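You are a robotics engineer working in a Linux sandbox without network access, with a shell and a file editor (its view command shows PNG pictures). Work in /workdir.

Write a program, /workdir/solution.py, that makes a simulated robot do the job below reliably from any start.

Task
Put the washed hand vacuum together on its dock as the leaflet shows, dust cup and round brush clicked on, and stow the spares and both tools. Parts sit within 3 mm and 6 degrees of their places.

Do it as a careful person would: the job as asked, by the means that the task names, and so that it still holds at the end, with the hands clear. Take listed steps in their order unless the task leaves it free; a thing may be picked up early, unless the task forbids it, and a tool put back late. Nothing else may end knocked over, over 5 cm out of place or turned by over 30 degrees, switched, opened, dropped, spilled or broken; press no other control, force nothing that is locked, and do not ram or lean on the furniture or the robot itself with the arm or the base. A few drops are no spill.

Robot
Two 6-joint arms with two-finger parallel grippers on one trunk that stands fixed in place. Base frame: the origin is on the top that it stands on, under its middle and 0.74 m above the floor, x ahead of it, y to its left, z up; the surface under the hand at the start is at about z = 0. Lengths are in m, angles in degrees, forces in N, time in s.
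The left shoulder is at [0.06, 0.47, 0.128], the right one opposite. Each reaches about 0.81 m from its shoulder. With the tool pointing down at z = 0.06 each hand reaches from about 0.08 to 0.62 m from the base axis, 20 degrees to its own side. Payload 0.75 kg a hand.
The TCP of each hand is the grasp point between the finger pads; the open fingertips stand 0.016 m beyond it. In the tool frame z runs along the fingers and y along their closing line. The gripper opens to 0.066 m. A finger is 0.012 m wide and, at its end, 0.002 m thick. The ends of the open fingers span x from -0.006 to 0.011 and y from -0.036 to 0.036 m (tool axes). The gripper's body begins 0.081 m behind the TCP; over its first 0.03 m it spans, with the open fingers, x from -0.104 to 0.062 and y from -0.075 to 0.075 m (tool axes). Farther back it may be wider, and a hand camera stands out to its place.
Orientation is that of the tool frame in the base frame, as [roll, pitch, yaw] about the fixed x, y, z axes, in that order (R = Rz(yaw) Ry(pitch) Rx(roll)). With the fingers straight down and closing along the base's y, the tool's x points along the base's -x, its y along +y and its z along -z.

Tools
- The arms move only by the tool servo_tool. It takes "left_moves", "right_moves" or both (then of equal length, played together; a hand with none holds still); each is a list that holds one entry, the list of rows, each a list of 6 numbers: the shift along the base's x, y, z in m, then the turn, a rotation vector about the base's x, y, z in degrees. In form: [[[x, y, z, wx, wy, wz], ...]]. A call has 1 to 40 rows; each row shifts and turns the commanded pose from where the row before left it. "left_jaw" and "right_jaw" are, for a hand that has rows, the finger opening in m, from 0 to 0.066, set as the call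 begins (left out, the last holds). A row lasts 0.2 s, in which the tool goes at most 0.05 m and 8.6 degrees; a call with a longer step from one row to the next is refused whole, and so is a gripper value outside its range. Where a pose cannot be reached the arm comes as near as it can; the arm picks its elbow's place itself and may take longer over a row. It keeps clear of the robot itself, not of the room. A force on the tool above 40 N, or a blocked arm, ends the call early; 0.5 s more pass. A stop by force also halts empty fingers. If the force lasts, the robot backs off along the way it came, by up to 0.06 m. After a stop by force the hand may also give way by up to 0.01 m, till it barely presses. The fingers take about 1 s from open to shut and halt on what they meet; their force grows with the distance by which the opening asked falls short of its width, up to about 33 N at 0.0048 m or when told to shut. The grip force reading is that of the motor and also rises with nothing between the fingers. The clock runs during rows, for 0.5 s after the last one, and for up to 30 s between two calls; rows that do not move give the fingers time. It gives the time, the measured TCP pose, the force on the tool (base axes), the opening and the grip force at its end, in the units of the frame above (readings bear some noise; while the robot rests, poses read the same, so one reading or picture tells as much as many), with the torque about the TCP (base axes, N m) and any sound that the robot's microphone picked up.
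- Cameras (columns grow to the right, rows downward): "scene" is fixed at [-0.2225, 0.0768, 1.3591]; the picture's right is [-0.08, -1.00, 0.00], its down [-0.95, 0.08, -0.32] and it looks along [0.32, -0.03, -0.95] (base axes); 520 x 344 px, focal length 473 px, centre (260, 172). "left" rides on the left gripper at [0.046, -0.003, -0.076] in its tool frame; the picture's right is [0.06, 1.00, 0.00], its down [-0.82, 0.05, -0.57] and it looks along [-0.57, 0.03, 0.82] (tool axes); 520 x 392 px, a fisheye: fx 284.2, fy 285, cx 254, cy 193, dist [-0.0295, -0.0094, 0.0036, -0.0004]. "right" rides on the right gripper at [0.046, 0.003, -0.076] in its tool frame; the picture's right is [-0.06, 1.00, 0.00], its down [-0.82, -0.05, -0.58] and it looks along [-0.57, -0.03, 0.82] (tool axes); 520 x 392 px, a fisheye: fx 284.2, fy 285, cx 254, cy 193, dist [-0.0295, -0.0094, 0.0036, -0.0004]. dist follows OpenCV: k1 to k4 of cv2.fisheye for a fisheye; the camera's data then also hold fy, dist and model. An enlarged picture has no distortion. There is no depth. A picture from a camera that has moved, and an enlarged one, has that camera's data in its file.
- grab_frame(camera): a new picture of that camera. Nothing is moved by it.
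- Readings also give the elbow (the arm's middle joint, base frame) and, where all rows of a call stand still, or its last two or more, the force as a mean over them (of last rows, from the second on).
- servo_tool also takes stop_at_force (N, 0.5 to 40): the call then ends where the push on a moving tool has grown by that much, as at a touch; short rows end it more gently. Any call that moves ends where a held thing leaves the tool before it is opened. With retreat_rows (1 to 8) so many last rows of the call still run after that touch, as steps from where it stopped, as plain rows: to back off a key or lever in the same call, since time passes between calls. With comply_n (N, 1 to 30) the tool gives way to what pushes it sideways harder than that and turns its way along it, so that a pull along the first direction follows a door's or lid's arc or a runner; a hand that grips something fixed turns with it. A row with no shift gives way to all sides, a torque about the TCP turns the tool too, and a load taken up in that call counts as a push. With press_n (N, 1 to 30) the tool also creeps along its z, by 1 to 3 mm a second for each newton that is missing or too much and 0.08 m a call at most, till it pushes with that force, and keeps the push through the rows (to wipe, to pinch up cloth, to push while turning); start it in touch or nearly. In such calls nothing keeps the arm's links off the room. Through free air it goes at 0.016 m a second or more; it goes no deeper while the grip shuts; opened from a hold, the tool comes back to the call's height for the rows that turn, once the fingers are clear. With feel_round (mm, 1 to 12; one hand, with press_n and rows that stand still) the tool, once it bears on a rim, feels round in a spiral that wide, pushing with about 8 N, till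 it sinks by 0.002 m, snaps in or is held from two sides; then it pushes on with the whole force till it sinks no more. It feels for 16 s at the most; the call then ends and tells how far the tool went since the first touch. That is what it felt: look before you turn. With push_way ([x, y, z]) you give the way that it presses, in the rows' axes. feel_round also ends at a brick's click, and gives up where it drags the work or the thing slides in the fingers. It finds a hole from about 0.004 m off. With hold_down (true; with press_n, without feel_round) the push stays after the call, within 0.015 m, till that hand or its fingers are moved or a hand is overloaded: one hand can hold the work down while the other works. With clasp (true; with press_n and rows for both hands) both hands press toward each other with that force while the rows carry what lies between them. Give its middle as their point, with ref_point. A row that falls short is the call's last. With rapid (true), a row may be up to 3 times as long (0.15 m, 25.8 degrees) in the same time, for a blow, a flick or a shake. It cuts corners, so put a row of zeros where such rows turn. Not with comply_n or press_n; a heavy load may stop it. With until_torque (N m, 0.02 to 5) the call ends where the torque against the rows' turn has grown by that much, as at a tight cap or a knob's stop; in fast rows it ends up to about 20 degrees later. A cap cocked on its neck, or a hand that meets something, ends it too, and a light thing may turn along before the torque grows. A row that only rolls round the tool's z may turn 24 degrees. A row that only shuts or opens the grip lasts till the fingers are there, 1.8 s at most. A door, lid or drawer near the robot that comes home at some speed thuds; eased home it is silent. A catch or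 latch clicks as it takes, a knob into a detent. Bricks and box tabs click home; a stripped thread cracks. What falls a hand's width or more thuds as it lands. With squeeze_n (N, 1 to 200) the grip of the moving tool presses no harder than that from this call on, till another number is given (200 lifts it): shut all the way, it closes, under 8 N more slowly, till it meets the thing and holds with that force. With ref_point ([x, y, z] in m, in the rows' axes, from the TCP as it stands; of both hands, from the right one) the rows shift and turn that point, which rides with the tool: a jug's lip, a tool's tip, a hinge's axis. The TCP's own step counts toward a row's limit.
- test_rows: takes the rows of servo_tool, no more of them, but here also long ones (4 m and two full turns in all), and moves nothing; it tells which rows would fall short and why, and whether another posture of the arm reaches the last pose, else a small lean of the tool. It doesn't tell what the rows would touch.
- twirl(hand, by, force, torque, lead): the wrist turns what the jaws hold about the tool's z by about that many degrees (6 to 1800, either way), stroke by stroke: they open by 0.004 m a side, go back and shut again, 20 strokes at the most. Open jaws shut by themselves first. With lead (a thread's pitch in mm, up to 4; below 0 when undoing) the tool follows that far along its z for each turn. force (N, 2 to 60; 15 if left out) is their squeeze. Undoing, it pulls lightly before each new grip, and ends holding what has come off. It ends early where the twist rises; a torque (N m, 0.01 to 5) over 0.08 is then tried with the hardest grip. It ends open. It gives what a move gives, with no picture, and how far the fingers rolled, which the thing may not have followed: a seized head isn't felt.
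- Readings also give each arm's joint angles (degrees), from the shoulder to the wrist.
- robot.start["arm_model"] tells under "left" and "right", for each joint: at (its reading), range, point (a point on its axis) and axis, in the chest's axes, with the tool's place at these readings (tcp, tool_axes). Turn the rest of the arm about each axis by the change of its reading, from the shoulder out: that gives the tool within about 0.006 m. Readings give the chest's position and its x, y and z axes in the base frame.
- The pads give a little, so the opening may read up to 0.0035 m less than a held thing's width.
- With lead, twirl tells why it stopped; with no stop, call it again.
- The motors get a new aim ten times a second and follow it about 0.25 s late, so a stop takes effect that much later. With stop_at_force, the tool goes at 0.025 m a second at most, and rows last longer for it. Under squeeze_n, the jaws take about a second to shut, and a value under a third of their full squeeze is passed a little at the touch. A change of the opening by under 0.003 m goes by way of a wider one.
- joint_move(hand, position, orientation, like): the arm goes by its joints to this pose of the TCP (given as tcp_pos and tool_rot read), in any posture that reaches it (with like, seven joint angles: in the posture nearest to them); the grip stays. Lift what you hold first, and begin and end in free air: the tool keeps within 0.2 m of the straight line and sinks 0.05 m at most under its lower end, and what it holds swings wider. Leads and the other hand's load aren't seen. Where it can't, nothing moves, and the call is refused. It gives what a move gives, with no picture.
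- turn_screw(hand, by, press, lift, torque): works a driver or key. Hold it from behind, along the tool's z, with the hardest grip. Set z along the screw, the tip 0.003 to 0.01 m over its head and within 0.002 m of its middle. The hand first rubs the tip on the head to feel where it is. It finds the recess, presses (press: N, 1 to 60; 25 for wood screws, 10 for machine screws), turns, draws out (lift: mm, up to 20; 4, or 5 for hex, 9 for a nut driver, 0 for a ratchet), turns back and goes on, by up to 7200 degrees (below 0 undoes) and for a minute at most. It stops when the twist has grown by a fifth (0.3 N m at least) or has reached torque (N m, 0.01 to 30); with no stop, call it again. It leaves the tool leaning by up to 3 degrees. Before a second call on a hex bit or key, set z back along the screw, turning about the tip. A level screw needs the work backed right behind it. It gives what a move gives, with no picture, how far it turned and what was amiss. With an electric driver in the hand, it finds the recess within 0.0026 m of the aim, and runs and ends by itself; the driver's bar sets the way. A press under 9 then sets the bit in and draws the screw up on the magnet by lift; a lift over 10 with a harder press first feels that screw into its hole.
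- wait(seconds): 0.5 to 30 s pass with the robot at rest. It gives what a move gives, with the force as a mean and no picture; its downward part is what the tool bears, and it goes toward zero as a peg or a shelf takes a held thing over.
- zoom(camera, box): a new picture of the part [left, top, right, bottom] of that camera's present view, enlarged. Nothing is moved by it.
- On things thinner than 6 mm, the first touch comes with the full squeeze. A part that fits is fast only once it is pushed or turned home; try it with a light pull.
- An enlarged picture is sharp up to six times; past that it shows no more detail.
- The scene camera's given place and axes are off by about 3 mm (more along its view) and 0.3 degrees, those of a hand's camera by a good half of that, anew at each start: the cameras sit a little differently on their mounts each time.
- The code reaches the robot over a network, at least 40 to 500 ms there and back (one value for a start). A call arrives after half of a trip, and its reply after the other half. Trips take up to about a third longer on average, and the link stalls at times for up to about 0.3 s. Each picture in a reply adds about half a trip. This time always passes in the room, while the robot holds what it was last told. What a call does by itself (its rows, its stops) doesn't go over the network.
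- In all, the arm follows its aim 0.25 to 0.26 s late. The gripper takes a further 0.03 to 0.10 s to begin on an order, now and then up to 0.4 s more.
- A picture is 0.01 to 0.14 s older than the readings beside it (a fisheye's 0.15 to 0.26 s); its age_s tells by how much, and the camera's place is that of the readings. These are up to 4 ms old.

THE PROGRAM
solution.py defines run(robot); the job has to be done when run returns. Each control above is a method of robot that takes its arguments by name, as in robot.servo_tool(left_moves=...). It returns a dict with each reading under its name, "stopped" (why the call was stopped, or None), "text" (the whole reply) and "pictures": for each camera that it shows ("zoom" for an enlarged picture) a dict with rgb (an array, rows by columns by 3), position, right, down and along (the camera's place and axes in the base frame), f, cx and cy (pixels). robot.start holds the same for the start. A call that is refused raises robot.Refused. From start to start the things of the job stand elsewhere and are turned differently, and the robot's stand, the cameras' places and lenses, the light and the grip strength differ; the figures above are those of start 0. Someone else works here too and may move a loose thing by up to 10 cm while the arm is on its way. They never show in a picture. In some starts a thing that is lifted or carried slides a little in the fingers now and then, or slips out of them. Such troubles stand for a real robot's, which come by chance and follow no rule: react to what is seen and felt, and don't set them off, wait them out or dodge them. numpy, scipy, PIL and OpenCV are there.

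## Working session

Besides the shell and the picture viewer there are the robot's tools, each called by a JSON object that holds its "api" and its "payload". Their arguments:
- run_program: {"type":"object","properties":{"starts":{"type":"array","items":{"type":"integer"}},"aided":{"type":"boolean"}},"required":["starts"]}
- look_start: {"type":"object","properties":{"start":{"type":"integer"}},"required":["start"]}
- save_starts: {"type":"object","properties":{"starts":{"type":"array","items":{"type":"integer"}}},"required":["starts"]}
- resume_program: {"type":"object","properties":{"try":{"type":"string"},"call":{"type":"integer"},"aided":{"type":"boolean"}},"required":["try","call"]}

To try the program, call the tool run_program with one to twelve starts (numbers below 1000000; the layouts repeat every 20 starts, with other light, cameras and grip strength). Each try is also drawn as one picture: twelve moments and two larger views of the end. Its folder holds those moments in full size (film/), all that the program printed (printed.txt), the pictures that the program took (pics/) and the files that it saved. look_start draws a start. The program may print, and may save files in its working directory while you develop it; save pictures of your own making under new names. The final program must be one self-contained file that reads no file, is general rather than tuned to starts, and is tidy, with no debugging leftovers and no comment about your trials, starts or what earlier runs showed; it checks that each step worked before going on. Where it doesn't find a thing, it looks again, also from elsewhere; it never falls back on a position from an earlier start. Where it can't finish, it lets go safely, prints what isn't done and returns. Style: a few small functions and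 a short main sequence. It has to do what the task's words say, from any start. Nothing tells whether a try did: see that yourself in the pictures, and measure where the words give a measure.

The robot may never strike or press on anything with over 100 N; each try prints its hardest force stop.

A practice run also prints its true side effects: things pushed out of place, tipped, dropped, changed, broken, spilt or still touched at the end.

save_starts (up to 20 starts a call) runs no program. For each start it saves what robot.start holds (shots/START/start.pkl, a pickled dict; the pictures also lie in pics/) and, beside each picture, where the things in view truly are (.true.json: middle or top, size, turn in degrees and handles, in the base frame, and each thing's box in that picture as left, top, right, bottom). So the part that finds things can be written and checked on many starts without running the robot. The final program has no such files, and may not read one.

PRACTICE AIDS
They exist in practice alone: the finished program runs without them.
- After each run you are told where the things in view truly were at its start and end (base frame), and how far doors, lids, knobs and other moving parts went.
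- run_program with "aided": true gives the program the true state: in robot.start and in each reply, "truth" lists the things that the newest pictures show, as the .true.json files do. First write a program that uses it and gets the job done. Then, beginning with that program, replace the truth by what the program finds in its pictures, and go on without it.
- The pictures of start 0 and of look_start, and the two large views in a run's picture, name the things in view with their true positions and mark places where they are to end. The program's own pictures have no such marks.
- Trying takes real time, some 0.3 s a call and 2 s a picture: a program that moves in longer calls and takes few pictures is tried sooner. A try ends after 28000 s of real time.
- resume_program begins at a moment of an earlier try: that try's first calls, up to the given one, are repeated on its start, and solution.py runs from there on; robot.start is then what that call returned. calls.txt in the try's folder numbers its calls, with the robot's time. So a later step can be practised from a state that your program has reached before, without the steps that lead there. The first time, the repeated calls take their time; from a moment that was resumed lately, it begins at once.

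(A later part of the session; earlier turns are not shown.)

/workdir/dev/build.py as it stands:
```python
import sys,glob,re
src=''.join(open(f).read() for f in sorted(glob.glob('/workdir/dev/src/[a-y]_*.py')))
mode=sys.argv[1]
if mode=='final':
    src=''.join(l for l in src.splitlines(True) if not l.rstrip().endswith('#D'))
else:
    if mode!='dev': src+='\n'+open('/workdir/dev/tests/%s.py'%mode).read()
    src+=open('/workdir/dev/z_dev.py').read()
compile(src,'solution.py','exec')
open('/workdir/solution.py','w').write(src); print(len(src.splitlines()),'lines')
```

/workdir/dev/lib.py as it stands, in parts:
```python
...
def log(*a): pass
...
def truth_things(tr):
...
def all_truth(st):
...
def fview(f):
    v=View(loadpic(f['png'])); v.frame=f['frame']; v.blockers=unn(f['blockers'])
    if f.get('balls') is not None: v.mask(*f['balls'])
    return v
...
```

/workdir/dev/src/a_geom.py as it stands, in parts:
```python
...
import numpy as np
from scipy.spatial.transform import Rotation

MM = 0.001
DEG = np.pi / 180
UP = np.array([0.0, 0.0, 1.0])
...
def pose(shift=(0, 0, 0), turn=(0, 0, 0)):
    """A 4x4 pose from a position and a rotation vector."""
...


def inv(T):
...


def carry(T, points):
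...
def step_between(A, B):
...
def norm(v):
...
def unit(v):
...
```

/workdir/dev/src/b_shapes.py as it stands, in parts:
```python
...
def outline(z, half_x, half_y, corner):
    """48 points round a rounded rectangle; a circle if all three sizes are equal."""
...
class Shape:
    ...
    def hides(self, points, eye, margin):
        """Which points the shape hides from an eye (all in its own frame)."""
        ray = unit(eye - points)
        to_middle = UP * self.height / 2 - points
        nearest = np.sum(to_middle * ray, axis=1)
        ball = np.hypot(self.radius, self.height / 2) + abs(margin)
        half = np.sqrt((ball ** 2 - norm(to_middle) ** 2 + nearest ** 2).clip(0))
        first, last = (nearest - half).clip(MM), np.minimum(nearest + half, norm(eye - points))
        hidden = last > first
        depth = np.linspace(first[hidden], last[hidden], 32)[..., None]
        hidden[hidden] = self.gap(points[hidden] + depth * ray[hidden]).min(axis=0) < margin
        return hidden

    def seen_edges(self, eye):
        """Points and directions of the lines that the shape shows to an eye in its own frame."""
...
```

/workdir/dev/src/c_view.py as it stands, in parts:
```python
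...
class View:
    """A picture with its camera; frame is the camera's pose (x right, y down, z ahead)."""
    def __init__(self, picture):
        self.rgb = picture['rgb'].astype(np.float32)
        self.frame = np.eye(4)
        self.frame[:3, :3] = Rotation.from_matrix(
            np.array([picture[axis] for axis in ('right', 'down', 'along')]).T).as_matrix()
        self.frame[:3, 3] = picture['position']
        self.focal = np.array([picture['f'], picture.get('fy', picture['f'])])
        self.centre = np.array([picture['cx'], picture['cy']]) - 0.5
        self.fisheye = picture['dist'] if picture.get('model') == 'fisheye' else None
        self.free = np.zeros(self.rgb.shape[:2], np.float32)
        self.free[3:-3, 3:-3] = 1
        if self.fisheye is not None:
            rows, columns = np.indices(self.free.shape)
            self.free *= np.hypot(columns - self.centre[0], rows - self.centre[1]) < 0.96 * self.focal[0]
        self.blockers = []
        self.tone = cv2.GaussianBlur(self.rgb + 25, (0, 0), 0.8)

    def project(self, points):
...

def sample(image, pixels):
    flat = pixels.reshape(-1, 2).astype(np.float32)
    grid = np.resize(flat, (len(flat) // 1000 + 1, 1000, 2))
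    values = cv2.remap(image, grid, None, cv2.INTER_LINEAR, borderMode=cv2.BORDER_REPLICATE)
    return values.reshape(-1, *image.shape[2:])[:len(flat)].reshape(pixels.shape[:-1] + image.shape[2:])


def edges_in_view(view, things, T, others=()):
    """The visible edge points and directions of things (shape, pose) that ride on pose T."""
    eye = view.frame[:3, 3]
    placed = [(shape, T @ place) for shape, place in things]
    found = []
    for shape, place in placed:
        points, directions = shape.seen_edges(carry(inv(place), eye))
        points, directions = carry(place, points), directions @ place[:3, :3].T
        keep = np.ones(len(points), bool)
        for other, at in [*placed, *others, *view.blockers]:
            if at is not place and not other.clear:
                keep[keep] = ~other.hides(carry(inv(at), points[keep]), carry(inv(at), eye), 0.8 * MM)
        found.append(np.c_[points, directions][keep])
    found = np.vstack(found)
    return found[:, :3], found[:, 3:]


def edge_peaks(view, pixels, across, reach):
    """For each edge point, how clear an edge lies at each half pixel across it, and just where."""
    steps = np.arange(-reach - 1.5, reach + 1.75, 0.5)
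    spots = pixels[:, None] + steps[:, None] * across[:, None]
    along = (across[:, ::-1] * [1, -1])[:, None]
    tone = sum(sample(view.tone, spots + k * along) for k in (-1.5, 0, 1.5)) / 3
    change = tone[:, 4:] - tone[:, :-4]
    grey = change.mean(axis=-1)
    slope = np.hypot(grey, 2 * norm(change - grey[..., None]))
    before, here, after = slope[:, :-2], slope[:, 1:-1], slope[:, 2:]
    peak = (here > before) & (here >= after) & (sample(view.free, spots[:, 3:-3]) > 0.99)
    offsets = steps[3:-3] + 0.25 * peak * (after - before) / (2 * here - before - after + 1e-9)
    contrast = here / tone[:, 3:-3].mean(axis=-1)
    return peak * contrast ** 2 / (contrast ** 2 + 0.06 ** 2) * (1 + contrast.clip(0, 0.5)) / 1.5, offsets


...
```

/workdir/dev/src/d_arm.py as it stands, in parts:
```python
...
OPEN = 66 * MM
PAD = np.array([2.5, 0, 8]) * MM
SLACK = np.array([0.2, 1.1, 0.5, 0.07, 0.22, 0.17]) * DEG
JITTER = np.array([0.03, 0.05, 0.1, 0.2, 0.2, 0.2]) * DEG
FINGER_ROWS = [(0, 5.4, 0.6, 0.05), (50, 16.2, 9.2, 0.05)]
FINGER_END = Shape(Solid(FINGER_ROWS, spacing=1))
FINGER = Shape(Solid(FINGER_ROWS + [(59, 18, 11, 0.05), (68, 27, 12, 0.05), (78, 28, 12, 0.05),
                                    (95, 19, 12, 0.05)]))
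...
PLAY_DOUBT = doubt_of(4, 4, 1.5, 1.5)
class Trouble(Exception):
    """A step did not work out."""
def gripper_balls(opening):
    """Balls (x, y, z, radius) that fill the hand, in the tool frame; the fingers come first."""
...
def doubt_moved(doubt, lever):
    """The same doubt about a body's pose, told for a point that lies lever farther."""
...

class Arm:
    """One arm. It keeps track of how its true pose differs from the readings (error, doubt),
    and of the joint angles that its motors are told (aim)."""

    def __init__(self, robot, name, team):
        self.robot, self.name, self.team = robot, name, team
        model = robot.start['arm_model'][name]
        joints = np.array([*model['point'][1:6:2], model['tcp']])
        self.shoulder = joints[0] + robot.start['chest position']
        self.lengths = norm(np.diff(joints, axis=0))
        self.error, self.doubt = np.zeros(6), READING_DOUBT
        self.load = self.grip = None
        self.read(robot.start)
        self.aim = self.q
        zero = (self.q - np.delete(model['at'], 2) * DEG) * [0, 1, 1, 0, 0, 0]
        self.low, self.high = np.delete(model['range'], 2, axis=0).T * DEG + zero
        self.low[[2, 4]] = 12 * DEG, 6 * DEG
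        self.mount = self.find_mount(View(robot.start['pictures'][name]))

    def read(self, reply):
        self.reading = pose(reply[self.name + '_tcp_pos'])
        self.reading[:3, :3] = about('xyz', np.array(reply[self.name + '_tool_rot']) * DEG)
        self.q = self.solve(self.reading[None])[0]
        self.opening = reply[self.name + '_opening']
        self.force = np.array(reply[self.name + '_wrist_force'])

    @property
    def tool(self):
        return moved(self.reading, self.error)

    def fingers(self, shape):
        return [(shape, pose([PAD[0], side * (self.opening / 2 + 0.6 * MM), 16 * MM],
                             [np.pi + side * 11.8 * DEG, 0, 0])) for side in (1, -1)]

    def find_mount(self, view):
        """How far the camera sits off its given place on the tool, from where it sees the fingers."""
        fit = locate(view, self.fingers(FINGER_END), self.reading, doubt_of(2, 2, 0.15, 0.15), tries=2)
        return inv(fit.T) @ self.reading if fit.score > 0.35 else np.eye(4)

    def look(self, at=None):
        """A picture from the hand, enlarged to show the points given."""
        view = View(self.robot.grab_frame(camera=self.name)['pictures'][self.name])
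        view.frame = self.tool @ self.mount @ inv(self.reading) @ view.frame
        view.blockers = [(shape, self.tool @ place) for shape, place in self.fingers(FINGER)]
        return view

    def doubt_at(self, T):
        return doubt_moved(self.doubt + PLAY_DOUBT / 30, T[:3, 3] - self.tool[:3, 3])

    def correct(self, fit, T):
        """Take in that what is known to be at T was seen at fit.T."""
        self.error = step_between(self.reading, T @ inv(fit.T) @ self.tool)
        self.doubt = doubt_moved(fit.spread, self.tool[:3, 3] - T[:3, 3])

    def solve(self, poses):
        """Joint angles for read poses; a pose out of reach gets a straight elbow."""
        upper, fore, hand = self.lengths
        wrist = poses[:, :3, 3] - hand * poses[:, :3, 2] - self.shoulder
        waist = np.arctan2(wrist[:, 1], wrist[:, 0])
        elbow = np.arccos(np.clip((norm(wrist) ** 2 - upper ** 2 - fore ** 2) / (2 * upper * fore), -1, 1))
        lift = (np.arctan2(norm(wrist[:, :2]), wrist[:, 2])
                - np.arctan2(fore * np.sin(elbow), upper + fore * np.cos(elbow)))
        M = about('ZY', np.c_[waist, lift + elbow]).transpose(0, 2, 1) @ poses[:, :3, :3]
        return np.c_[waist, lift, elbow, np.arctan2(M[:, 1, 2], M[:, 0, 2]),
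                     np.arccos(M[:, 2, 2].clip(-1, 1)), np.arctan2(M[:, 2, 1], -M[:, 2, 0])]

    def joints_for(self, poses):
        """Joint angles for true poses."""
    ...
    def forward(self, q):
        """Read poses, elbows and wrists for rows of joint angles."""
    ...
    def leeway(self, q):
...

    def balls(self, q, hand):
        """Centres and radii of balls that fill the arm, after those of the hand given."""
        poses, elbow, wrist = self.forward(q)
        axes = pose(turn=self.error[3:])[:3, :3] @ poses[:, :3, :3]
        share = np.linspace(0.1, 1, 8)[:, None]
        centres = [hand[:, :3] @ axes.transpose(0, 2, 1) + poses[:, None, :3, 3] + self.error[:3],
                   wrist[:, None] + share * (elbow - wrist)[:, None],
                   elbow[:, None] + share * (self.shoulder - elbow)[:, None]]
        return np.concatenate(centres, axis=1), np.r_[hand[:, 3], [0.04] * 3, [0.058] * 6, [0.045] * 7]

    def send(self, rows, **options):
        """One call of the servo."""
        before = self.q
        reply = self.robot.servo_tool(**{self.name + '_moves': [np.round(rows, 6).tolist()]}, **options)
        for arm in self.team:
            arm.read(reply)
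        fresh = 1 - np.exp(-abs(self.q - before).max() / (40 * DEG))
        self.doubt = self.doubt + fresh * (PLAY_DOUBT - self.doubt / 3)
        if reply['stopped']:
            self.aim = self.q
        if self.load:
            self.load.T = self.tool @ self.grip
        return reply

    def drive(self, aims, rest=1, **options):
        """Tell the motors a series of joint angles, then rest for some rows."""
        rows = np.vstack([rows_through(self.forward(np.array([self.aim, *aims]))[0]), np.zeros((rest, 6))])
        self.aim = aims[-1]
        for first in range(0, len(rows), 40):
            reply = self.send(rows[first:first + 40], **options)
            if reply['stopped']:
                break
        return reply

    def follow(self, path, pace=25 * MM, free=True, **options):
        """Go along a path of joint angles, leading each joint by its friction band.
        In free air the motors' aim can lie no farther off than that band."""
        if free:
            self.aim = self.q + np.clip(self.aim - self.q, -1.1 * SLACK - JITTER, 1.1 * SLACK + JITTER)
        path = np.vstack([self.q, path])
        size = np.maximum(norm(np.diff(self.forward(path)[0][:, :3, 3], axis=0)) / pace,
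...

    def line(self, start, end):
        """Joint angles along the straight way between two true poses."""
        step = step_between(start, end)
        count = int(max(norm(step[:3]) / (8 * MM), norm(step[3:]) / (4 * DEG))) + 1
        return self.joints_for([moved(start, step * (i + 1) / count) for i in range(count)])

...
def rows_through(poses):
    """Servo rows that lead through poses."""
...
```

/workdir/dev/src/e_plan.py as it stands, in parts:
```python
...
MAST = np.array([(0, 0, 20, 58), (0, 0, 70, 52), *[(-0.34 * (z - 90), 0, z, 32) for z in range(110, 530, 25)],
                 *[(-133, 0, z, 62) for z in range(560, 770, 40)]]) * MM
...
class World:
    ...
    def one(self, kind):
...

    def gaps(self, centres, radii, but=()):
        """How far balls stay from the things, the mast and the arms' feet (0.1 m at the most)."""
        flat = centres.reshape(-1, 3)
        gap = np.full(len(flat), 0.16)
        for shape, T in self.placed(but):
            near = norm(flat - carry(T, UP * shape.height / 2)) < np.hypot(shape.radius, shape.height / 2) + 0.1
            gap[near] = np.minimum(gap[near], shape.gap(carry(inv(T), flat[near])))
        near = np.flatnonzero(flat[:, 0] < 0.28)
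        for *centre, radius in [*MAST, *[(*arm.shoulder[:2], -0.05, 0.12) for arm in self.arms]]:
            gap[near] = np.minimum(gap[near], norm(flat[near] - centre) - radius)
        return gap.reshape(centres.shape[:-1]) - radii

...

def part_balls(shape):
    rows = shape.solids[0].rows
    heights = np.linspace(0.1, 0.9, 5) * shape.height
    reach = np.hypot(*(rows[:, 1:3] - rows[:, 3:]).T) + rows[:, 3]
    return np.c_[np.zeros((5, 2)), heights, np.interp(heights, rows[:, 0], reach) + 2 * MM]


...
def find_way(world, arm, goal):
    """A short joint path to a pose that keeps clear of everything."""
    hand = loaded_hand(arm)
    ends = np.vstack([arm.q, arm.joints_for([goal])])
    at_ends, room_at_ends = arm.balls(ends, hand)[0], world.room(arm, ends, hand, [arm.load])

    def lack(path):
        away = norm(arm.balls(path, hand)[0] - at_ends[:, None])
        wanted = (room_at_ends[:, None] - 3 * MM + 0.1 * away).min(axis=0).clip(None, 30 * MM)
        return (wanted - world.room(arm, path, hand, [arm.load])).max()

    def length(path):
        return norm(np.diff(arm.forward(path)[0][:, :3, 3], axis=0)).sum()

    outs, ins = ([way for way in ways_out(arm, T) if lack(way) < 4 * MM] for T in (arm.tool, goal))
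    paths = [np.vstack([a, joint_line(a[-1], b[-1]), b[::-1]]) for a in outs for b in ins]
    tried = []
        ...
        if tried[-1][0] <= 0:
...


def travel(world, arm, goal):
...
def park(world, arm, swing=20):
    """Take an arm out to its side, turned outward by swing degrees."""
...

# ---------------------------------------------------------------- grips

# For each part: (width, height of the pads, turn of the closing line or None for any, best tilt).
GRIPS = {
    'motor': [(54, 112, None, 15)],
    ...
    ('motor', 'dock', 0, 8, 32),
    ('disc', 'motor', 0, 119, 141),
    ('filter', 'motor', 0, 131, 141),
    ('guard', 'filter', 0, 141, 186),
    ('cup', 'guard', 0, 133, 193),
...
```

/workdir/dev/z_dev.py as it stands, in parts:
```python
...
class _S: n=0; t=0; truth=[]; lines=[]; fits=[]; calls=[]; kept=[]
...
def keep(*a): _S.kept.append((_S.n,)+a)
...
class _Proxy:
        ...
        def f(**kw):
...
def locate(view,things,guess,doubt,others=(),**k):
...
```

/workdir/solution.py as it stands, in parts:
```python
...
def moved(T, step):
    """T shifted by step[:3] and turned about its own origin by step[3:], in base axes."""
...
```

```bash
cd /workdir/dev; python - <<'E'
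s=open('src/d_arm.py').read()
s=s.replace("SLACK = np.array([0.2, 1.1, 0.5, 0.07, 0.22, 0.17]) * DEG\nJITTER = np.array([0.03, 0.05, 0.1, 0.2, 0.2, 0.2]) * DEG\n","")
s=s.replace('''class Arm:
    """One arm. It keeps track of how its true pose differs from the readings (error, doubt),
    and of the joint angles that its motors are told (aim)."""
''','''def give(q):
    """How far the joints sag under the arm's weight, and how far friction holds them back."""
    upper, fore, hand = np.sin(np.cumsum(q[[1, 2, 4]]))
    weight = np.array([0, 0.6 * upper + 0.4 * fore + 0.1 * hand, fore + 0.25 * hand, 0, hand, 0])
    return (weight * [0, 1.8, 0.35, 0, 0.3, 0] * DEG,
            (abs(weight) * [0, 0.95, 0, 0, 0, 0] + [0.16, 0.45, 0.45, 0.1, 0.17, 0.15]) * DEG)


class Arm:
    """One arm. It keeps track of how its true pose differs from the readings (error, doubt),
    of the joint angles that its motors are told (aim) and of how far they fall short (trim)."""
''')
s=s.replace("""        self.aim = self.q
        zero =""","""        self.aim, self.trim = self.q - give(self.q)[0] / 2, np.array([0, 0.4, 0, 0, 0, 0]) * DEG
        zero =""")
s=s.replace("""        self.mount = self.find_mount(View(robot.start['pictures'][name]))
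""","""        self.lens = View(robot.start['pictures'][name])
        self.mount = self.find_mount(self.lens)
        self.lens.frame = self.mount @ inv(self.reading) @ self.lens.frame
""")
a=s.index('    def look('); b=s.index('    def solve(')
s=s[:a]+'''    def look(self, at=None):
        """A picture from the hand; if points are given, one that is enlarged to show them."""
        view = snap(self.robot, self.name, None if at is None else self.lens.box(carry(inv(self.tool), at)))
        view.frame = self.tool @ self.mount @ inv(self.reading) @ view.frame
        view.blockers = [(shape, inv(view.frame) @ self.tool @ place) for shape, place in self.fingers(FINGER)]
        view.balls = self.other.body()
        return view

    def doubt_at(self, T):
        return doubt_moved(self.doubt + PLAY_DOUBT / 30, T[:3, 3] - self.tool[:3, 3])

    def correct(self, view, fit, T):
        """Take in that what is known to be at T was seen at fit.T."""
        change = T @ inv(fit.T)
        view.frame = change @ view.frame
        self.error = step_between(self.reading, change @ self.tool)
        self.doubt = doubt_moved(fit.spread, self.tool[:3, 3] - T[:3, 3])
        if self.load:
            self.load.T = self.tool @ self.grip

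'''+s[b:]
s=s.replace('''    def fingers(self''','''    @property
    def other(self):
        return self.team[self is self.team[0]]

    def fingers(self''')
a=s.index('    def balls('); b=s.index('    def line(')
s=s[:a]+'''    def balls(self, q, hand):
        """For rows of joint angles, the balls of the hand given and those that fill the arm."""
        poses, elbow, wrist = self.forward(q)
        axes = pose(turn=self.error[3:])[:3, :3] @ poses[:, :3, :3]
        share = np.linspace(0.1, 1, 8)[:, None]
        centres = np.hstack([hand[:, :3] @ axes.transpose(0, 2, 1) + poses[:, None, :3, 3] + self.error[:3],
                             wrist[:, None] + share * (elbow - wrist)[:, None],
                             elbow[:, None] + share * (self.shoulder - elbow)[:, None]])
        radii = np.r_[hand[:, 3], [0.04] * 3, [0.058] * 6, [0.045] * 7]
        return np.dstack([centres, np.tile(radii, (len(q), 1))])

    def body(self):
        return self.balls(self.q[None], gripper_balls(self.opening))[0]

    def send(self, rows, **options):
        """One call of the servo."""
        before = self.q
        reply = self.robot.servo_tool(**{self.name + '_moves': [np.round(rows, 6).tolist()]}, **options)
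        for arm in self.team:
            arm.read(reply)
        fresh = 1 - np.exp(-abs(self.q - before).max() / (40 * DEG))
        self.doubt = self.doubt + fresh * (PLAY_DOUBT - self.doubt / 3)
        self.heard += str(reply.get('heard') or '')
        if reply['stopped']:
            self.aim = self.q
        if self.load:
            self.load.T = self.tool @ self.grip
        return reply

    def drive(self, aims, rest=1, **options):
        """Tell the motors a series of joint angles, then rest for some rows."""
        rows = np.vstack([rows_through(self.forward(np.array([self.aim, *aims]))[0]), np.zeros((rest, 6))])
        self.aim = aims[-1]
        for first in range(0, len(rows), 40):
            reply = self.send(rows[first:first + 40], **options)
            if reply['stopped']:
                break
        return reply

    def follow(self, path, pace=25 * MM, free=True, **options):
        """Go along a path of joint angles, leading each joint by what it gives.
        In free air, what is left over at the end goes into the trim."""
        path = np.vstack([self.q, path])
        size = np.maximum(norm(np.diff(self.forward(path)[0][:, :3, 3], axis=0)) / pace,
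                          abs(np.diff(path, axis=0)).max(axis=1) / (8 * DEG))
        clock = np.r_[0, np.cumsum(size + 1e-9)]
        ticks = np.linspace(0, clock[-1], int(clock[-1]) + 2)
        path = np.array([np.interp(ticks, clock, joint) for joint in path.T]).T
        sag, band = give(self.q)
        side, aims = np.clip((self.aim - self.trim + sag - self.q) / band, -0.8, 0.8), []
        for before, q in zip(path, path[1:]):
            sag, band = give(q)
            side = np.clip(side + (q - before) / (0.05 * band + 0.04 * DEG), -1, 1)
            aims.append(q - sag + band * side + self.trim)
        reply = self.drive(aims, 3 if pace > 10 * MM else 1, **options)
        if free and not reply['stopped']:
            miss = path[-1] - self.q
            self.trim = self.trim + 0.3 * miss / max(1, abs(miss).max() / DEG)
            log('follow', len(aims), step_between(self.forward(path[-1:])[0][0], self.reading) / [MM, MM, MM, DEG, DEG, DEG], self.trim / DEG, side[1:3])  #D
        return reply

'''+s[b:]
open('src/d_arm.py','w').write(s)

s=open('src/c_view.py').read()
s=s.replace("        self.blockers = []\n","        self.blockers, self.balls = [], np.zeros((0, 4))\n")
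s=s.replace('''

def sample(''','''
    def box(self, points):
        """The part of the picture to enlarge so that it shows the points."""
        pixels, size = self.project(points), np.array(self.free.shape[::-1])
        form = size if self.fisheye is None else size[[1, 1]]
        half = form * np.clip((np.ptp(pixels, axis=0) / form).max(), 1 / 6, 1) / 2
        middle = np.clip((pixels.min(axis=0) + pixels.max(axis=0)) / 2, half, size - half)
        return np.round(np.r_[middle - half, middle + half]).astype(int).tolist()


def snap(robot, camera, box=None):
    if box is None:
        return View(robot.grab_frame(camera=camera)['pictures'][camera])
    return View(robot.zoom(camera=camera, box=box)['pictures']['zoom'])


def around(T, radius, low, high):
    """Points on two rings about a pose's z axis."""
    return carry(T, np.vstack([outline(z, radius, radius, radius)[::4] for z in (low, high)]))


def sample(''')
a=s.index('def edges_in_view'); b=s.index('def edge_peaks')
s=s[:a]+'''def in_sight(eye, points, solids, balls):
    """Which points are hidden neither by solids (shape, pose) nor by balls."""
    ray, to_ball = points - eye, balls[:, :3] - eye
    along = np.clip(unit(ray) @ to_ball.T, 0, norm(ray)[:, None])
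    seen = np.all(norm(to_ball - along[..., None] * unit(ray)[:, None]) > balls[:, 3], axis=1)
    for shape, T in solids:
        if not shape.clear:
            seen[seen] = ~shape.hides(carry(inv(T), points[seen]), carry(inv(T), eye), 0.8 * MM)
    return seen


def edges_in_view(view, things, T, others=()):
    """The visible edge points and directions of things (shape, pose) that ride on pose T."""
    eye = view.frame[:3, 3]
    placed = [(shape, T @ place) for shape, place in things]
    others = [*others, *[(shape, view.frame @ place) for shape, place in view.blockers]]
    found = []
    for i, (shape, place) in enumerate(placed):
        points, directions = shape.seen_edges(carry(inv(place), eye))
        points, directions = carry(place, points), directions @ place[:3, :3].T
        found.append(np.c_[points, directions][in_sight(eye, points, placed[:i] + placed[i + 1:] + others, view.balls)])
    found = np.vstack(found)
    return found[:, :3], found[:, 3:]


'''+s[b:]
open('src/c_view.py','w').write(s)

s=open('src/b_shapes.py').read()
s=s.replace("""        depth = np.linspace(first[hidden], last[hidden], 32)[..., None]
        hidden[hidden] = self.gap(points[hidden] + depth * ray[hidden]).min(axis=0) < margin
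""","""        if hidden.any():
            depth = np.linspace(first[hidden], last[hidden], 32)[..., None]
            hidden[hidden] = self.gap(points[hidden] + depth * ray[hidden]).min(axis=0) < margin
""")
open('src/b_shapes.py','w').write(s)

s=open('src/e_plan.py').read()
a=s.index('    def gaps('); b=s.index('def part_balls')
s=s[:a]+'''    def gaps(self, balls, but=(), more=np.zeros((0, 4))):
        """How far balls stay from the things, the mast, the arms' feet and more balls, up to 0.05 m."""
        flat = balls.reshape(-1, 4)
        centres, gap = flat[:, :3], flat[:, 3] + 0.05
        for shape, T in self.placed(but):
            near = norm(centres - carry(T, UP * shape.height / 2)) < np.hypot(shape.radius, shape.height / 2) + gap
            gap[near] = np.minimum(gap[near], shape.gap(carry(inv(T), centres[near])))
        others = np.vstack([MAST, [(*arm.shoulder[:2], -0.05, 0.12) for arm in self.arms], more])
        gap = np.minimum(gap, (cdist(centres, others[:, :3]) - others[:, 3]).min(axis=1))
        return (gap - flat[:, 3]).reshape(balls.shape[:-1])

    def room(self, arm, q, hand, but=()):
        """For rows of joint angles, how far each of the arm's balls stays from anything."""
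        balls = arm.balls(q, hand)
        return np.minimum(self.gaps(balls, but, arm.other.body() + [0, 0, 0, 15 * MM]), balls[..., 2] - balls[..., 3])


'''+s[b:]
s=s.replace("arm.balls(ends, hand)[0],","arm.balls(ends, hand),").replace("norm(arm.balls(path, hand)[0] - at_ends[:, None])","norm(arm.balls(path, hand) - at_ends[:, None])")
s=s.replace('''

# ---------------------------------------------------------------- grips
''','''

def viewpoint(world, arm, points, but=(), distance=0.2, slope=25):
    """A tool pose from which the hand's camera has a free view of points."""
    middle = points.mean(axis=0)
    ahead = np.arctan2(*(middle - arm.shoulder)[1::-1])
    options = list(itertools.product(range(-60, 61, 15), (-10, 0, 12, 25), (0, 0.04, 0.09), (-12, 0, 15)))
    poses = []
    for swing, steeper, farther, off in options:
        down = (slope + steeper) * DEG
        turn = pose(middle, UP * (ahead + swing * DEG))
        eye = (distance + farther) * np.array([-np.cos(down), 0, np.sin(down)])
        poses.append(turn @ pose(eye, [0, down + (125 - off) * DEG, 0]) @ pose(-arm.lens.frame[:3, 3]))
    q = arm.joints_for(poses)
    room = world.room(arm, q, gripper_balls(OPEN)).min(axis=1)
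    cost = norm(np.array(options) / [50, 20, 0.06, 25]) ** 2 + ((0.04 - room).clip(0) / 0.012) ** 2
    cost[(room < 15 * MM) | (arm.leeway(q) < 10 * DEG)] = np.inf
    best = (np.inf, None)
    for i in np.argsort(cost):
        if cost[i] < best[0]:
            seen = in_sight((poses[i] @ arm.lens.frame)[:3, 3], points, world.placed(but), arm.other.body())
            best = min(best, (cost[i] + 15 * (1 - seen.mean()), i))
    if best[1] is None:
        raise Trouble('there is no place to look from')
    log('viewpoint', options[best[1]], best[0], cost[best[1]])  #D
    return poses[best[1]]


# ---------------------------------------------------------------- grips
''')
s=s.replace("('disc', 'motor', 0, 119, 141)","('disc', 'motor', 0, 117, 141)").replace("('filter', 'motor', 0, 131, 141)","('filter', 'motor', 0, 129, 141)").replace("('guard', 'filter', 0, 141, 186)","('guard', 'filter', 0, 141, 184)")
open('src/e_plan.py','w').write(s)
s=open('src/a_geom.py').read()
s=s.replace("from scipy.spatial.transform","from scipy.spatial.distance import cdist\nfrom scipy.spatial.transform")
open('src/a_geom.py','w').write(s)
s=open('src/d_arm.py').read()
s=s.replace("        self.load = self.grip = None\n","        self.load, self.grip, self.heard = None, None, ''\n")
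open('src/d_arm.py','w').write(s)
s=open('lib.py').read()
s=s.replace("v.mask(*f['balls'])","v.balls=f['balls']")
open('lib.py','w').write(s)
E
cat >> z_dev.py <<'E'
def dd(A,B): return step_between(A,B)/[MM,MM,MM,DEG,DEG,DEG]
E
cat > tests/calib.py <<'E'
def sight(world, arm, things, at=None):
    anchor = things[0].T
    view = arm.look(at)
    fit = locate(view, [(t.shape, inv(anchor) @ t.T) for t in things], anchor, arm.doubt_at(anchor), world.placed(things))
    log('sight',things[0].kind,fit.score,fit.count,dd(anchor,fit.T),np.sqrt(fit.spread.diagonal())/[MM,MM,MM,DEG,DEG,DEG])
    if fit.score > 0.3 and at is None: arm.correct(view, fit, anchor)
    return view
def run(robot):
    w=World(robot); w.things=truth_things(_S.truth)
    for arm in w.arms: park(w,arm)
    sv=snap(robot,'scene'); w.things=truth_things(_S.truth); dock=w.one('dock'); keep('truth',_S.truth)
    for t in w.things:
        if t.kind!='leaflet': snap(robot,'scene',sv.box(around(t.T,t.shape.radius+0.02,0,t.shape.height+0.02)))
    for arm in w.arms:
        travel(w,arm,viewpoint(w,arm,around(dock.T,0.05,0.06,0.06),[dock],0.3,50)); sight(w,arm,[dock])
        for x in (-100,0,90):
            P=around(dock.T@pose([x*MM,0,0]),0.05,0.033,0.06)
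            travel(w,arm,viewpoint(w,arm,P,[dock],0.2,40)); sight(w,arm,[dock]); sight(w,arm,[dock],P)
        for t in w.things:
            if t.kind in('dock','leaflet') or (t.T[1,3]>0)!=(arm.name=='left'): continue
            for slope in (15,40):
                P=around(t.T,t.shape.radius+0.006,-0.003,t.shape.height+0.005)
                try: travel(w,arm,viewpoint(w,arm,P,[t],0.18,slope))
                except Trouble as e: log(t.kind,e); continue
                sight(w,arm,[t]); sight(w,arm,[t],P)
        park(w,arm)
E
python build.py calib
```

```text
901 lines
```

{"api": "run_program", "payload": {"starts": [7,0,11,14], "aided": true}}

```text
start 7: the program ran to its end; ended at 16 s after 14 calls; force stops 0; side effects: none; picture: runs/012_start7/film.png
truly, at the start (base frame, m): charging dock middle [0.345, 0.02, 0.026], turned -91.0 degrees; motor unit middle [0.477, 0.181, 0.067], turned -154.0 degrees; scent disc middle [0.384, 0.269, 0.006], turned -24.0 degrees; pleated filter middle [0.264, 0.256, 0.028], turned -69.0 degrees; mesh guard middle [0.164, 0.089, 0.026], turned 160.0 degrees; spare battery middle [0.222, -0.334, 0.031], turned -35.0 degrees; pleated filter middle [0.173, -0.037, 0.028], turned 155.0 degrees; crevice tool middle [0.249, -0.027, 0.058], turned 89.0 degrees; upholstery tool middle [0.384, -0.18, 0.03], turned -13.0 degrees; dust cup middle [0.535, 0.331, 0.053], turned 59.0 degrees; round dusting brush middle [0.399, -0.27, 0.028], turned -89.0 degrees; leaflet middle [0.633, -0.01, 0.133], turned -90.0 degrees
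truly, at the end (base frame, m): charging dock middle [0.345, 0.02, 0.026], turned -91.0 degrees; motor unit middle [0.477, 0.181, 0.067], turned -154.0 degrees; scent disc middle [0.384, 0.269, 0.006], turned -24.0 degrees; pleated filter middle [0.264, 0.256, 0.028], turned -69.0 degrees; mesh guard middle [0.164, 0.089, 0.026], turned 160.0 degrees; spare battery middle [0.222, -0.334, 0.031], turned -35.0 degrees; pleated filter middle [0.173, -0.037, 0.028], turned 155.0 degrees; crevice tool middle [0.249, -0.027, 0.058], turned 89.0 degrees; upholstery tool middle [0.384, -0.18, 0.03], turned -13.0 degrees; dust cup middle [0.535, 0.331, 0.053], turned 59.0 degrees; round dusting brush middle [0.399, -0.27, 0.028], turned -89.0 degrees
Traceback (most recent call last):
  File "solution.py", line 895, in run
    try: _run(_Proxy(robot))
         ~~~~^^^^^^^^^^^^^^^
  File "solution.py", line 838, in run
    travel(w,arm,viewpoint(w,arm,around(dock.T,0.05,0.06,0.06),[dock],0.3,50)); sight(w,arm,[dock])
                 ~~~~~~~~~^^^^^^^^^^^^^^^^^^^^^^^^^^^^^^^^^^^^^^^^^^^^^^^^^^^
  File "solution.py", line 739, in viewpoint
    raise Trouble('there is no place to look from')
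<run_path>.Trouble: there is no place to look from

calls 14 sim 9 real 14 cpu 1

start 0: the program ran to its end; ended at 10 s after 14 calls; force stops 0; side effects: none; picture: runs/012_start0/film.png
truly, at the start (base frame, m): charging dock middle [0.348, 0.055, 0.026], turned -70.0 degrees; motor unit middle [0.271, 0.321, 0.067], turned -169.0 degrees; scent disc middle [0.177, 0.055, 0.006], turned 124.0 degrees; pleated filter middle [0.192, 0.304, 0.028], turned 110.0 degrees; mesh guard middle [0.512, -0.278, 0.026], turned 123.0 degrees; spare battery middle [0.135, -0.169, 0.031], turned -19.0 degrees; pleated filter middle [0.128, 0.228, 0.028], turned 161.0 degrees; crevice tool middle [0.308, -0.173, 0.058], turned 11.0 degrees; upholstery tool middle [0.463, -0.209, 0.03], turned -88.0 degrees; dust cup middle [0.098, 0.034, 0.053], turned -85.0 degrees; round dusting brush middle [0.221, -0.228, 0.028], turned -166.0 degrees; leaflet middle [0.583, 0.04, 0.133], turned -90.0 degrees
truly, at the end (base frame, m): charging dock middle [0.348, 0.055, 0.026], turned -70.0 degrees; motor unit middle [0.271, 0.321, 0.067], turned -169.0 degrees; scent disc middle [0.177, 0.055, 0.006], turned 124.0 degrees; pleated filter middle [0.192, 0.304, 0.028], turned 110.0 degrees; mesh guard middle [0.512, -0.278, 0.026], turned 123.0 degrees; spare battery middle [0.135, -0.169, 0.031], turned -19.0 degrees; pleated filter middle [0.128, 0.228, 0.028], turned 161.0 degrees; crevice tool middle [0.308, -0.173, 0.058], turned 11.0 degrees; upholstery tool middle [0.463, -0.209, 0.03], turned -88.0 degrees; dust cup middle [0.098, 0.034, 0.053], turned -85.0 degrees; round dusting brush middle [0.221, -0.228, 0.028], turned -166.0 degrees
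Traceback (most recent call last):
  File "solution.py", line 895, in run
    try: _run(_Proxy(robot))
         ~~~~^^^^^^^^^^^^^^^
  File "solution.py", line 838, in run
    travel(w,arm,viewpoint(w,arm,around(dock.T,0.05,0.06,0.06),[dock],0.3,50)); sight(w,arm,[dock])
                 ~~~~~~~~~^^^^^^^^^^^^^^^^^^^^^^^^^^^^^^^^^^^^^^^^^^^^^^^^^^^
  File "solution.py", line 739, in viewpoint
    raise Trouble('there is no place to look from')
<run_path>.Trouble: there is no place to look from

calls 14 sim 8 real 11 cpu 1

start 11: the program ran to its end; ended at 12 s after 14 calls; force stops 0; side effects: none; picture: runs/012_start11/film.png
truly, at the start (base frame, m): charging dock middle [0.317, 0.044, 0.026], turned -92.0 degrees; motor unit middle [0.141, 0.207, 0.067], turned -19.0 degrees; scent disc middle [0.184, 0.046, 0.006], turned -100.0 degrees; pleated filter middle [0.068, -0.11, 0.028], turned 63.0 degrees; mesh guard middle [0.195, -0.209, 0.026], turned -126.0 degrees; spare battery middle [0.329, -0.234, 0.031], turned 167.0 degrees; pleated filter middle [0.252, 0.275, 0.028], turned -178.0 degrees; crevice tool middle [0.004, -0.132, 0.058], turned 96.0 degrees; upholstery tool middle [0.301, -0.357, 0.03], turned 45.0 degrees; dust cup middle [0.083, 0.116, 0.053], turned -136.0 degrees; round dusting brush middle [0.168, -0.061, 0.028], turned -53.0 degrees; leaflet middle [0.52, -0.138, 0.133], turned -91.0 degrees
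truly, at the end (base frame, m): charging dock middle [0.317, 0.044, 0.026], turned -92.0 degrees; motor unit middle [0.141, 0.207, 0.067], turned -19.0 degrees; scent disc middle [0.184, 0.046, 0.006], turned -100.0 degrees; pleated filter middle [0.068, -0.11, 0.028], turned 63.0 degrees; mesh guard middle [0.195, -0.209, 0.026], turned -126.0 degrees; spare battery middle [0.329, -0.234, 0.031], turned 167.0 degrees; pleated filter middle [0.252, 0.275, 0.028], turned -178.0 degrees; crevice tool middle [0.004, -0.132, 0.058], turned 96.0 degrees; upholstery tool middle [0.301, -0.357, 0.03], turned 45.0 degrees; dust cup middle [0.083, 0.116, 0.053], turned -136.0 degrees; round dusting brush middle [0.168, -0.061, 0.028], turned -53.0 degrees
Traceback (most recent call last):
  File "solution.py", line 895, in run
    try: _run(_Proxy(robot))
         ~~~~^^^^^^^^^^^^^^^
  File "solution.py", line 838, in run
    travel(w,arm,viewpoint(w,arm,around(dock.T,0.05,0.06,0.06),[dock],0.3,50)); sight(w,arm,[dock])
                 ~~~~~~~~~^^^^^^^^^^^^^^^^^^^^^^^^^^^^^^^^^^^^^^^^^^^^^^^^^^^
  File "solution.py", line 739, in viewpoint
    raise Trouble('there is no place to look from')
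<run_path>.Trouble: there is no place to look from

calls 14 sim 8 real 13 cpu 1

start 14: the program ran to its end; ended at 8 s after 14 calls; force stops 0; side effects: none; picture: runs/012_start14/film.png
truly, at the start (base frame, m): charging dock middle [0.314, -0.01, 0.026], turned -89.0 degrees; motor unit middle [0.327, 0.21, 0.067], turned 145.0 degrees; pleated filter middle [0.184, 0.426, 0.028], turned -39.0 degrees; mesh guard middle [0.14, 0.048, 0.026], turned -107.0 degrees; spare battery middle [0.42, -0.042, 0.031], turned -46.0 degrees; pleated filter middle [0.114, 0.114, 0.028], turned -19.0 degrees; crevice tool middle [0.53, -0.233, 0.058], turned 13.0 degrees; upholstery tool middle [0.233, -0.255, 0.03], turned 0.0 degrees; dust cup middle [0.287, 0.332, 0.053], turned 130.0 degrees; round dusting brush middle [0.415, -0.19, 0.028], turned 93.0 degrees; leaflet middle [0.572, 0.029, 0.133], turned -92.0 degrees
truly, at the end (base frame, m): charging dock middle [0.314, -0.01, 0.026], turned -89.0 degrees; motor unit middle [0.327, 0.21, 0.067], turned 145.0 degrees; scent disc middle [0.443, 0.295, 0.006], turned 169.0 degrees; pleated filter middle [0.184, 0.426, 0.028], turned -39.0 degrees; mesh guard middle [0.14, 0.048, 0.026], turned -107.0 degrees; spare battery middle [0.42, -0.042, 0.031], turned -46.0 degrees; pleated filter middle [0.114, 0.114, 0.028], turned -19.0 degrees; crevice tool middle [0.53, -0.233, 0.058], turned 13.0 degrees; upholstery tool middle [0.233, -0.255, 0.03], turned 0.0 degrees; dust cup middle [0.287, 0.332, 0.053], turned 130.0 degrees; round dusting brush middle [0.415, -0.19, 0.028], turned 93.0 degrees
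Traceback (most recent call last):
  File "solution.py", line 895, in run
    try: _run(_Proxy(robot))
         ~~~~^^^^^^^^^^^^^^^
  File "solution.py", line 838, in run
    travel(w,arm,viewpoint(w,arm,around(dock.T,0.05,0.06,0.06),[dock],0.3,50)); sight(w,arm,[dock])
                 ~~~~~~~~~^^^^^^^^^^^^^^^^^^^^^^^^^^^^^^^^^^^^^^^^^^^^^^^^^^^
  File "solution.py", line 739, in viewpoint
    raise Trouble('there is no place to look from')
<run_path>.Trouble: there is no place to look from

calls 14 sim 6 real 9 cpu 1
```

```bash
cd /workdir/dev; python - <<'E'
s=open('src/d_arm.py').read()
s=s.replace("elbow[:, None] + share * (self.shoulder - elbow)[:, None]])","elbow[:, None] + 0.8 * share * (self.shoulder - elbow)[:, None]])")
open('src/d_arm.py','w').write(s)
E
cat > smoke.py <<'E'
"""Kinematic stand-in: runs /workdir/solution.py (dev build) with locate stubbed."""
import sys,os,pickle,json,numpy as np
os.makedirs('/tmp/smoke',exist_ok=True); os.chdir('/tmp/smoke')
import lib
class R:
    class Refused(Exception): pass
    def __init__(s,st,G):
        s.G=G; s.start=pickle.load(open(f'/workdir/shots/{st}/start.pkl','rb')); s.start['truth']=lib.all_truth(st); s.s={k:v for k,v in s.start.items() if k!='pictures'}
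        s.w=lib.World(s); s.C={a.name:a.forward(a.aim[None])[0][0] for a in s.w.arms}; s.R0={a.name:a.reading.copy() for a in s.w.arms}; s.R=dict(s.R0)
    def servo_tool(s,**k):
        for a in s.w.arms:
            for row in k.get(a.name+'_moves',[[]])[0]:
                assert lib.norm(np.array(row[:3]))<=0.05 and lib.norm(np.array(row[3:]))<=8.6
                s.C[a.name]=lib.moved(s.C[a.name],np.array(row)*[1,1,1,*[lib.DEG]*3]); s.s['t']+=0.2
            q=a.solve(s.C[a.name][None])[0]; T=s.R[a.name]=a.forward((q+lib.give(q)[0])[None])[0][0]
            s.s[a.name+'_tcp_pos']=list(T[:3,3]); s.s[a.name+'_tool_rot']=list(lib.Rotation.from_matrix(T[:3,:3]).as_euler('xyz',degrees=True))
            if a.name+'_jaw' in k: s.s[a.name+'_opening']=k[a.name+'_jaw']
        return dict(s.s,stopped=None)
    def wait(s,seconds): return dict(s.s,stopped=None)
    def grab_frame(s,camera):
        p=dict(s.start['pictures'][camera])
        if camera!='scene':
            M=s.R[camera]@lib.inv(s.R0[camera]); p['position']=lib.carry(M,np.array(p['position']))
            for k in('right','down','along'): p[k]=M[:3,:3]@p[k]
        return dict(pictures={camera:p},stopped=None)
    def zoom(s,camera,box): return dict(pictures={'zoom':s.grab_frame(camera)['pictures'][camera]},stopped=None)
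for st in sys.argv[1:]:
    if os.path.exists('log.txt'): os.remove('log.txt')
    G={}; exec(compile(open('/workdir/solution.py').read(),'/workdir/solution.py','exec'),G)
    G['_locate']=lambda view,things,guess,doubt,others=(),**k: G['Fit'](guess,0.7,doubt/10,100)
    G['run'](R(int(st),G))
E
python build.py calib; python smoke.py 7; grep -E "viewpoint|place" /tmp/smoke/log.txt | cut -d' ' -f3- | tr '\n' ';'
```

```text
901 lines
calls 98 sim 68 real 3 cpu 4
viewpoint (0, 0, 0, 0) 0.00 0.00;viewpoint (0, 0, 0, 0) 0.00 0.00;viewpoint (0, 0, 0, 0) 0.00 0.00;viewpoint (-15, 0, 0, 0) 0.15 0.15;viewpoint (-15, 0, 0, 0) 0.09 0.09;viewpoint (0, 0, 0, 0) 0.00 0.00;viewpoint (-15, 12, 0, 15) 0.81 0.81;viewpoint (-15, 0, 0, 0) 0.09 0.09;viewpoint (0, 12, 0, 0) 0.36 0.36;viewpoint (0, 0, 0, 0) 0.00 0.00;viewpoint (0, 12, 0, 0) 0.36 0.36;viewpoint (0, 0, 0, 0) 0.00 0.00;viewpoint (-15, 0, 0, 0) 0.09 0.09;viewpoint (0, 0, 0, 0) 0.00 0.00;viewpoint (0, 0, 0, 0) 0.00 0.00;viewpoint (0, 0, 0, 0) 0.00 0.00;viewpoint (30, 0, 0, 0) 0.36 0.36;viewpoint (0, 0, 0, 0) 0.00 0.00;viewpoint (0, 12, 0, 0) 0.40 0.40;viewpoint (0, 0, 0, 0) 0.00 0.00;viewpoint (0, 12, 0, 0) 0.36 0.36;viewpoint (0, 0, 0, 0) 0.00 0.00;viewpoint (0, 0, 0, -12) 0.23 0.23;viewpoint (0, 0, 0, 0) 0.00 0.00;viewpoint (-15, 12, 0, 0) 0.45 0.45;viewpoint (-15, 0, 0, 0) 0.09 0.09;viewpoint (0, 12, 0, 0) 0.36 0.36;viewpoint (0, 0, 0, 0) 0.00 0.00;
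```

{"api": "run_program", "payload": {"starts": [7,0,11,14], "aided": true}}

```text
start 7: the program ran to its end; ended at 148 s after 98 calls; force stops 0; side effects: none; picture: runs/013_start7/film.png
truly, at the start (base frame, m): charging dock middle [0.345, 0.02, 0.026], turned -91.0 degrees; motor unit middle [0.477, 0.181, 0.067], turned -154.0 degrees; scent disc middle [0.384, 0.269, 0.006], turned -24.0 degrees; pleated filter middle [0.264, 0.256, 0.028], turned -69.0 degrees; mesh guard middle [0.164, 0.089, 0.026], turned 160.0 degrees; spare battery middle [0.222, -0.334, 0.031], turned -35.0 degrees; pleated filter middle [0.173, -0.037, 0.028], turned 155.0 degrees; crevice tool middle [0.249, -0.027, 0.058], turned 89.0 degrees; upholstery tool middle [0.384, -0.18, 0.03], turned -13.0 degrees; dust cup middle [0.535, 0.331, 0.053], turned 59.0 degrees; round dusting brush middle [0.399, -0.27, 0.028], turned -89.0 degrees; leaflet middle [0.633, -0.01, 0.133], turned -90.0 degrees
truly, at the end (base frame, m): charging dock middle [0.345, 0.02, 0.026], turned -91.0 degrees; motor unit middle [0.477, 0.181, 0.067], turned -154.0 degrees; scent disc middle [0.384, 0.269, 0.006], turned -24.0 degrees; pleated filter middle [0.264, 0.256, 0.028], turned -69.0 degrees; mesh guard middle [0.164, 0.089, 0.026], turned 160.0 degrees; spare battery middle [0.222, -0.334, 0.031], turned -35.0 degrees; pleated filter middle [0.173, -0.037, 0.028], turned 155.0 degrees; crevice tool middle [0.249, -0.027, 0.058], turned 89.0 degrees; upholstery tool middle [0.384, -0.18, 0.03], turned -13.0 degrees; dust cup middle [0.535, 0.331, 0.053], turned 59.0 degrees; round dusting brush middle [0.399, -0.27, 0.028], turned -89.0 degrees
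calls 98 sim 148 real 152 cpu 10

start 0: the program ran to its end; ended at 112 s after 98 calls; force stops 0; side effects: none; picture: runs/013_start0/film.png
truly, at the start (base frame, m): charging dock middle [0.348, 0.055, 0.026], turned -70.0 degrees; motor unit middle [0.271, 0.321, 0.067], turned -169.0 degrees; scent disc middle [0.177, 0.055, 0.006], turned 124.0 degrees; pleated filter middle [0.192, 0.304, 0.028], turned 110.0 degrees; mesh guard middle [0.512, -0.278, 0.026], turned 123.0 degrees; spare battery middle [0.135, -0.169, 0.031], turned -19.0 degrees; pleated filter middle [0.128, 0.228, 0.028], turned 161.0 degrees; crevice tool middle [0.308, -0.173, 0.058], turned 11.0 degrees; upholstery tool middle [0.463, -0.209, 0.03], turned -88.0 degrees; dust cup middle [0.098, 0.034, 0.053], turned -85.0 degrees; round dusting brush middle [0.221, -0.228, 0.028], turned -166.0 degrees; leaflet middle [0.583, 0.04, 0.133], turned -90.0 degrees
truly, at the end (base frame, m): charging dock middle [0.348, 0.055, 0.026], turned -70.0 degrees; motor unit middle [0.271, 0.321, 0.067], turned -169.0 degrees; scent disc middle [0.177, 0.055, 0.006], turned 124.0 degrees; pleated filter middle [0.192, 0.304, 0.028], turned 110.0 degrees; mesh guard middle [0.512, -0.278, 0.026], turned 123.0 degrees; spare battery middle [0.135, -0.169, 0.031], turned -19.0 degrees; pleated filter middle [0.128, 0.228, 0.028], turned 161.0 degrees; crevice tool middle [0.308, -0.173, 0.058], turned 11.0 degrees; upholstery tool middle [0.463, -0.209, 0.03], turned -88.0 degrees; dust cup middle [0.098, 0.034, 0.053], turned -85.0 degrees; round dusting brush middle [0.221, -0.228, 0.028], turned -166.0 degrees
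calls 98 sim 112 real 121 cpu 10

start 11: the program ran to its end; ended at 135 s after 98 calls; force stops 0; side effects: none; picture: runs/013_start11/film.png
truly, at the start (base frame, m): charging dock middle [0.317, 0.044, 0.026], turned -92.0 degrees; motor unit middle [0.141, 0.207, 0.067], turned -19.0 degrees; scent disc middle [0.184, 0.046, 0.006], turned -100.0 degrees; pleated filter middle [0.068, -0.11, 0.028], turned 63.0 degrees; mesh guard middle [0.195, -0.209, 0.026], turned -126.0 degrees; spare battery middle [0.329, -0.234, 0.031], turned 167.0 degrees; pleated filter middle [0.252, 0.275, 0.028], turned -178.0 degrees; crevice tool middle [0.004, -0.132, 0.058], turned 96.0 degrees; upholstery tool middle [0.301, -0.357, 0.03], turned 45.0 degrees; dust cup middle [0.083, 0.116, 0.053], turned -136.0 degrees; round dusting brush middle [0.168, -0.061, 0.028], turned -53.0 degrees; leaflet middle [0.52, -0.138, 0.133], turned -91.0 degrees
truly, at the end (base frame, m): charging dock middle [0.317, 0.044, 0.026], turned -92.0 degrees; motor unit middle [0.141, 0.207, 0.067], turned -19.0 degrees; scent disc middle [0.184, 0.046, 0.006], turned -100.0 degrees; pleated filter middle [0.068, -0.11, 0.028], turned 63.0 degrees; mesh guard middle [0.195, -0.209, 0.026], turned -126.0 degrees; spare battery middle [0.329, -0.234, 0.031], turned 167.0 degrees; pleated filter middle [0.252, 0.275, 0.028], turned -178.0 degrees; crevice tool middle [0.004, -0.132, 0.058], turned 96.0 degrees; upholstery tool middle [0.301, -0.357, 0.03], turned 45.0 degrees; dust cup middle [0.083, 0.116, 0.053], turned -136.0 degrees; round dusting brush middle [0.168, -0.061, 0.028], turned -53.0 degrees
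calls 98 sim 135 real 156 cpu 10

start 14: the program ran to its end; ended at 119 s after 98 calls; force stops 0; side effects: none; picture: runs/013_start14/film.png
truly, at the start (base frame, m): charging dock middle [0.314, -0.01, 0.026], turned -89.0 degrees; motor unit middle [0.327, 0.21, 0.067], turned 145.0 degrees; pleated filter middle [0.184, 0.426, 0.028], turned -39.0 degrees; mesh guard middle [0.14, 0.048, 0.026], turned -107.0 degrees; spare battery middle [0.42, -0.042, 0.031], turned -46.0 degrees; pleated filter middle [0.114, 0.114, 0.028], turned -19.0 degrees; crevice tool middle [0.53, -0.233, 0.058], turned 13.0 degrees; upholstery tool middle [0.233, -0.255, 0.03], turned 0.0 degrees; dust cup middle [0.287, 0.332, 0.053], turned 130.0 degrees; round dusting brush middle [0.415, -0.19, 0.028], turned 93.0 degrees; leaflet middle [0.572, 0.029, 0.133], turned -92.0 degrees
truly, at the end (base frame, m): charging dock middle [0.254, -0.052, 0.026], turned -91.0 degrees; motor unit middle [0.327, 0.21, 0.067], turned 145.0 degrees; scent disc middle [0.443, 0.295, 0.006], turned 169.0 degrees; pleated filter middle [0.184, 0.426, 0.028], turned -39.0 degrees; mesh guard middle [0.14, 0.048, 0.026], turned -107.0 degrees; spare battery middle [0.42, -0.042, 0.031], turned -46.0 degrees; pleated filter middle [0.114, 0.114, 0.028], turned -19.0 degrees; crevice tool middle [0.53, -0.233, 0.058], turned 13.0 degrees; upholstery tool middle [0.233, -0.255, 0.03], turned 0.0 degrees; dust cup middle [0.287, 0.332, 0.053], turned 130.0 degrees; round dusting brush middle [0.415, -0.19, 0.028], turned 93.0 degrees
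calls 98 sim 119 real 144 cpu 11
```

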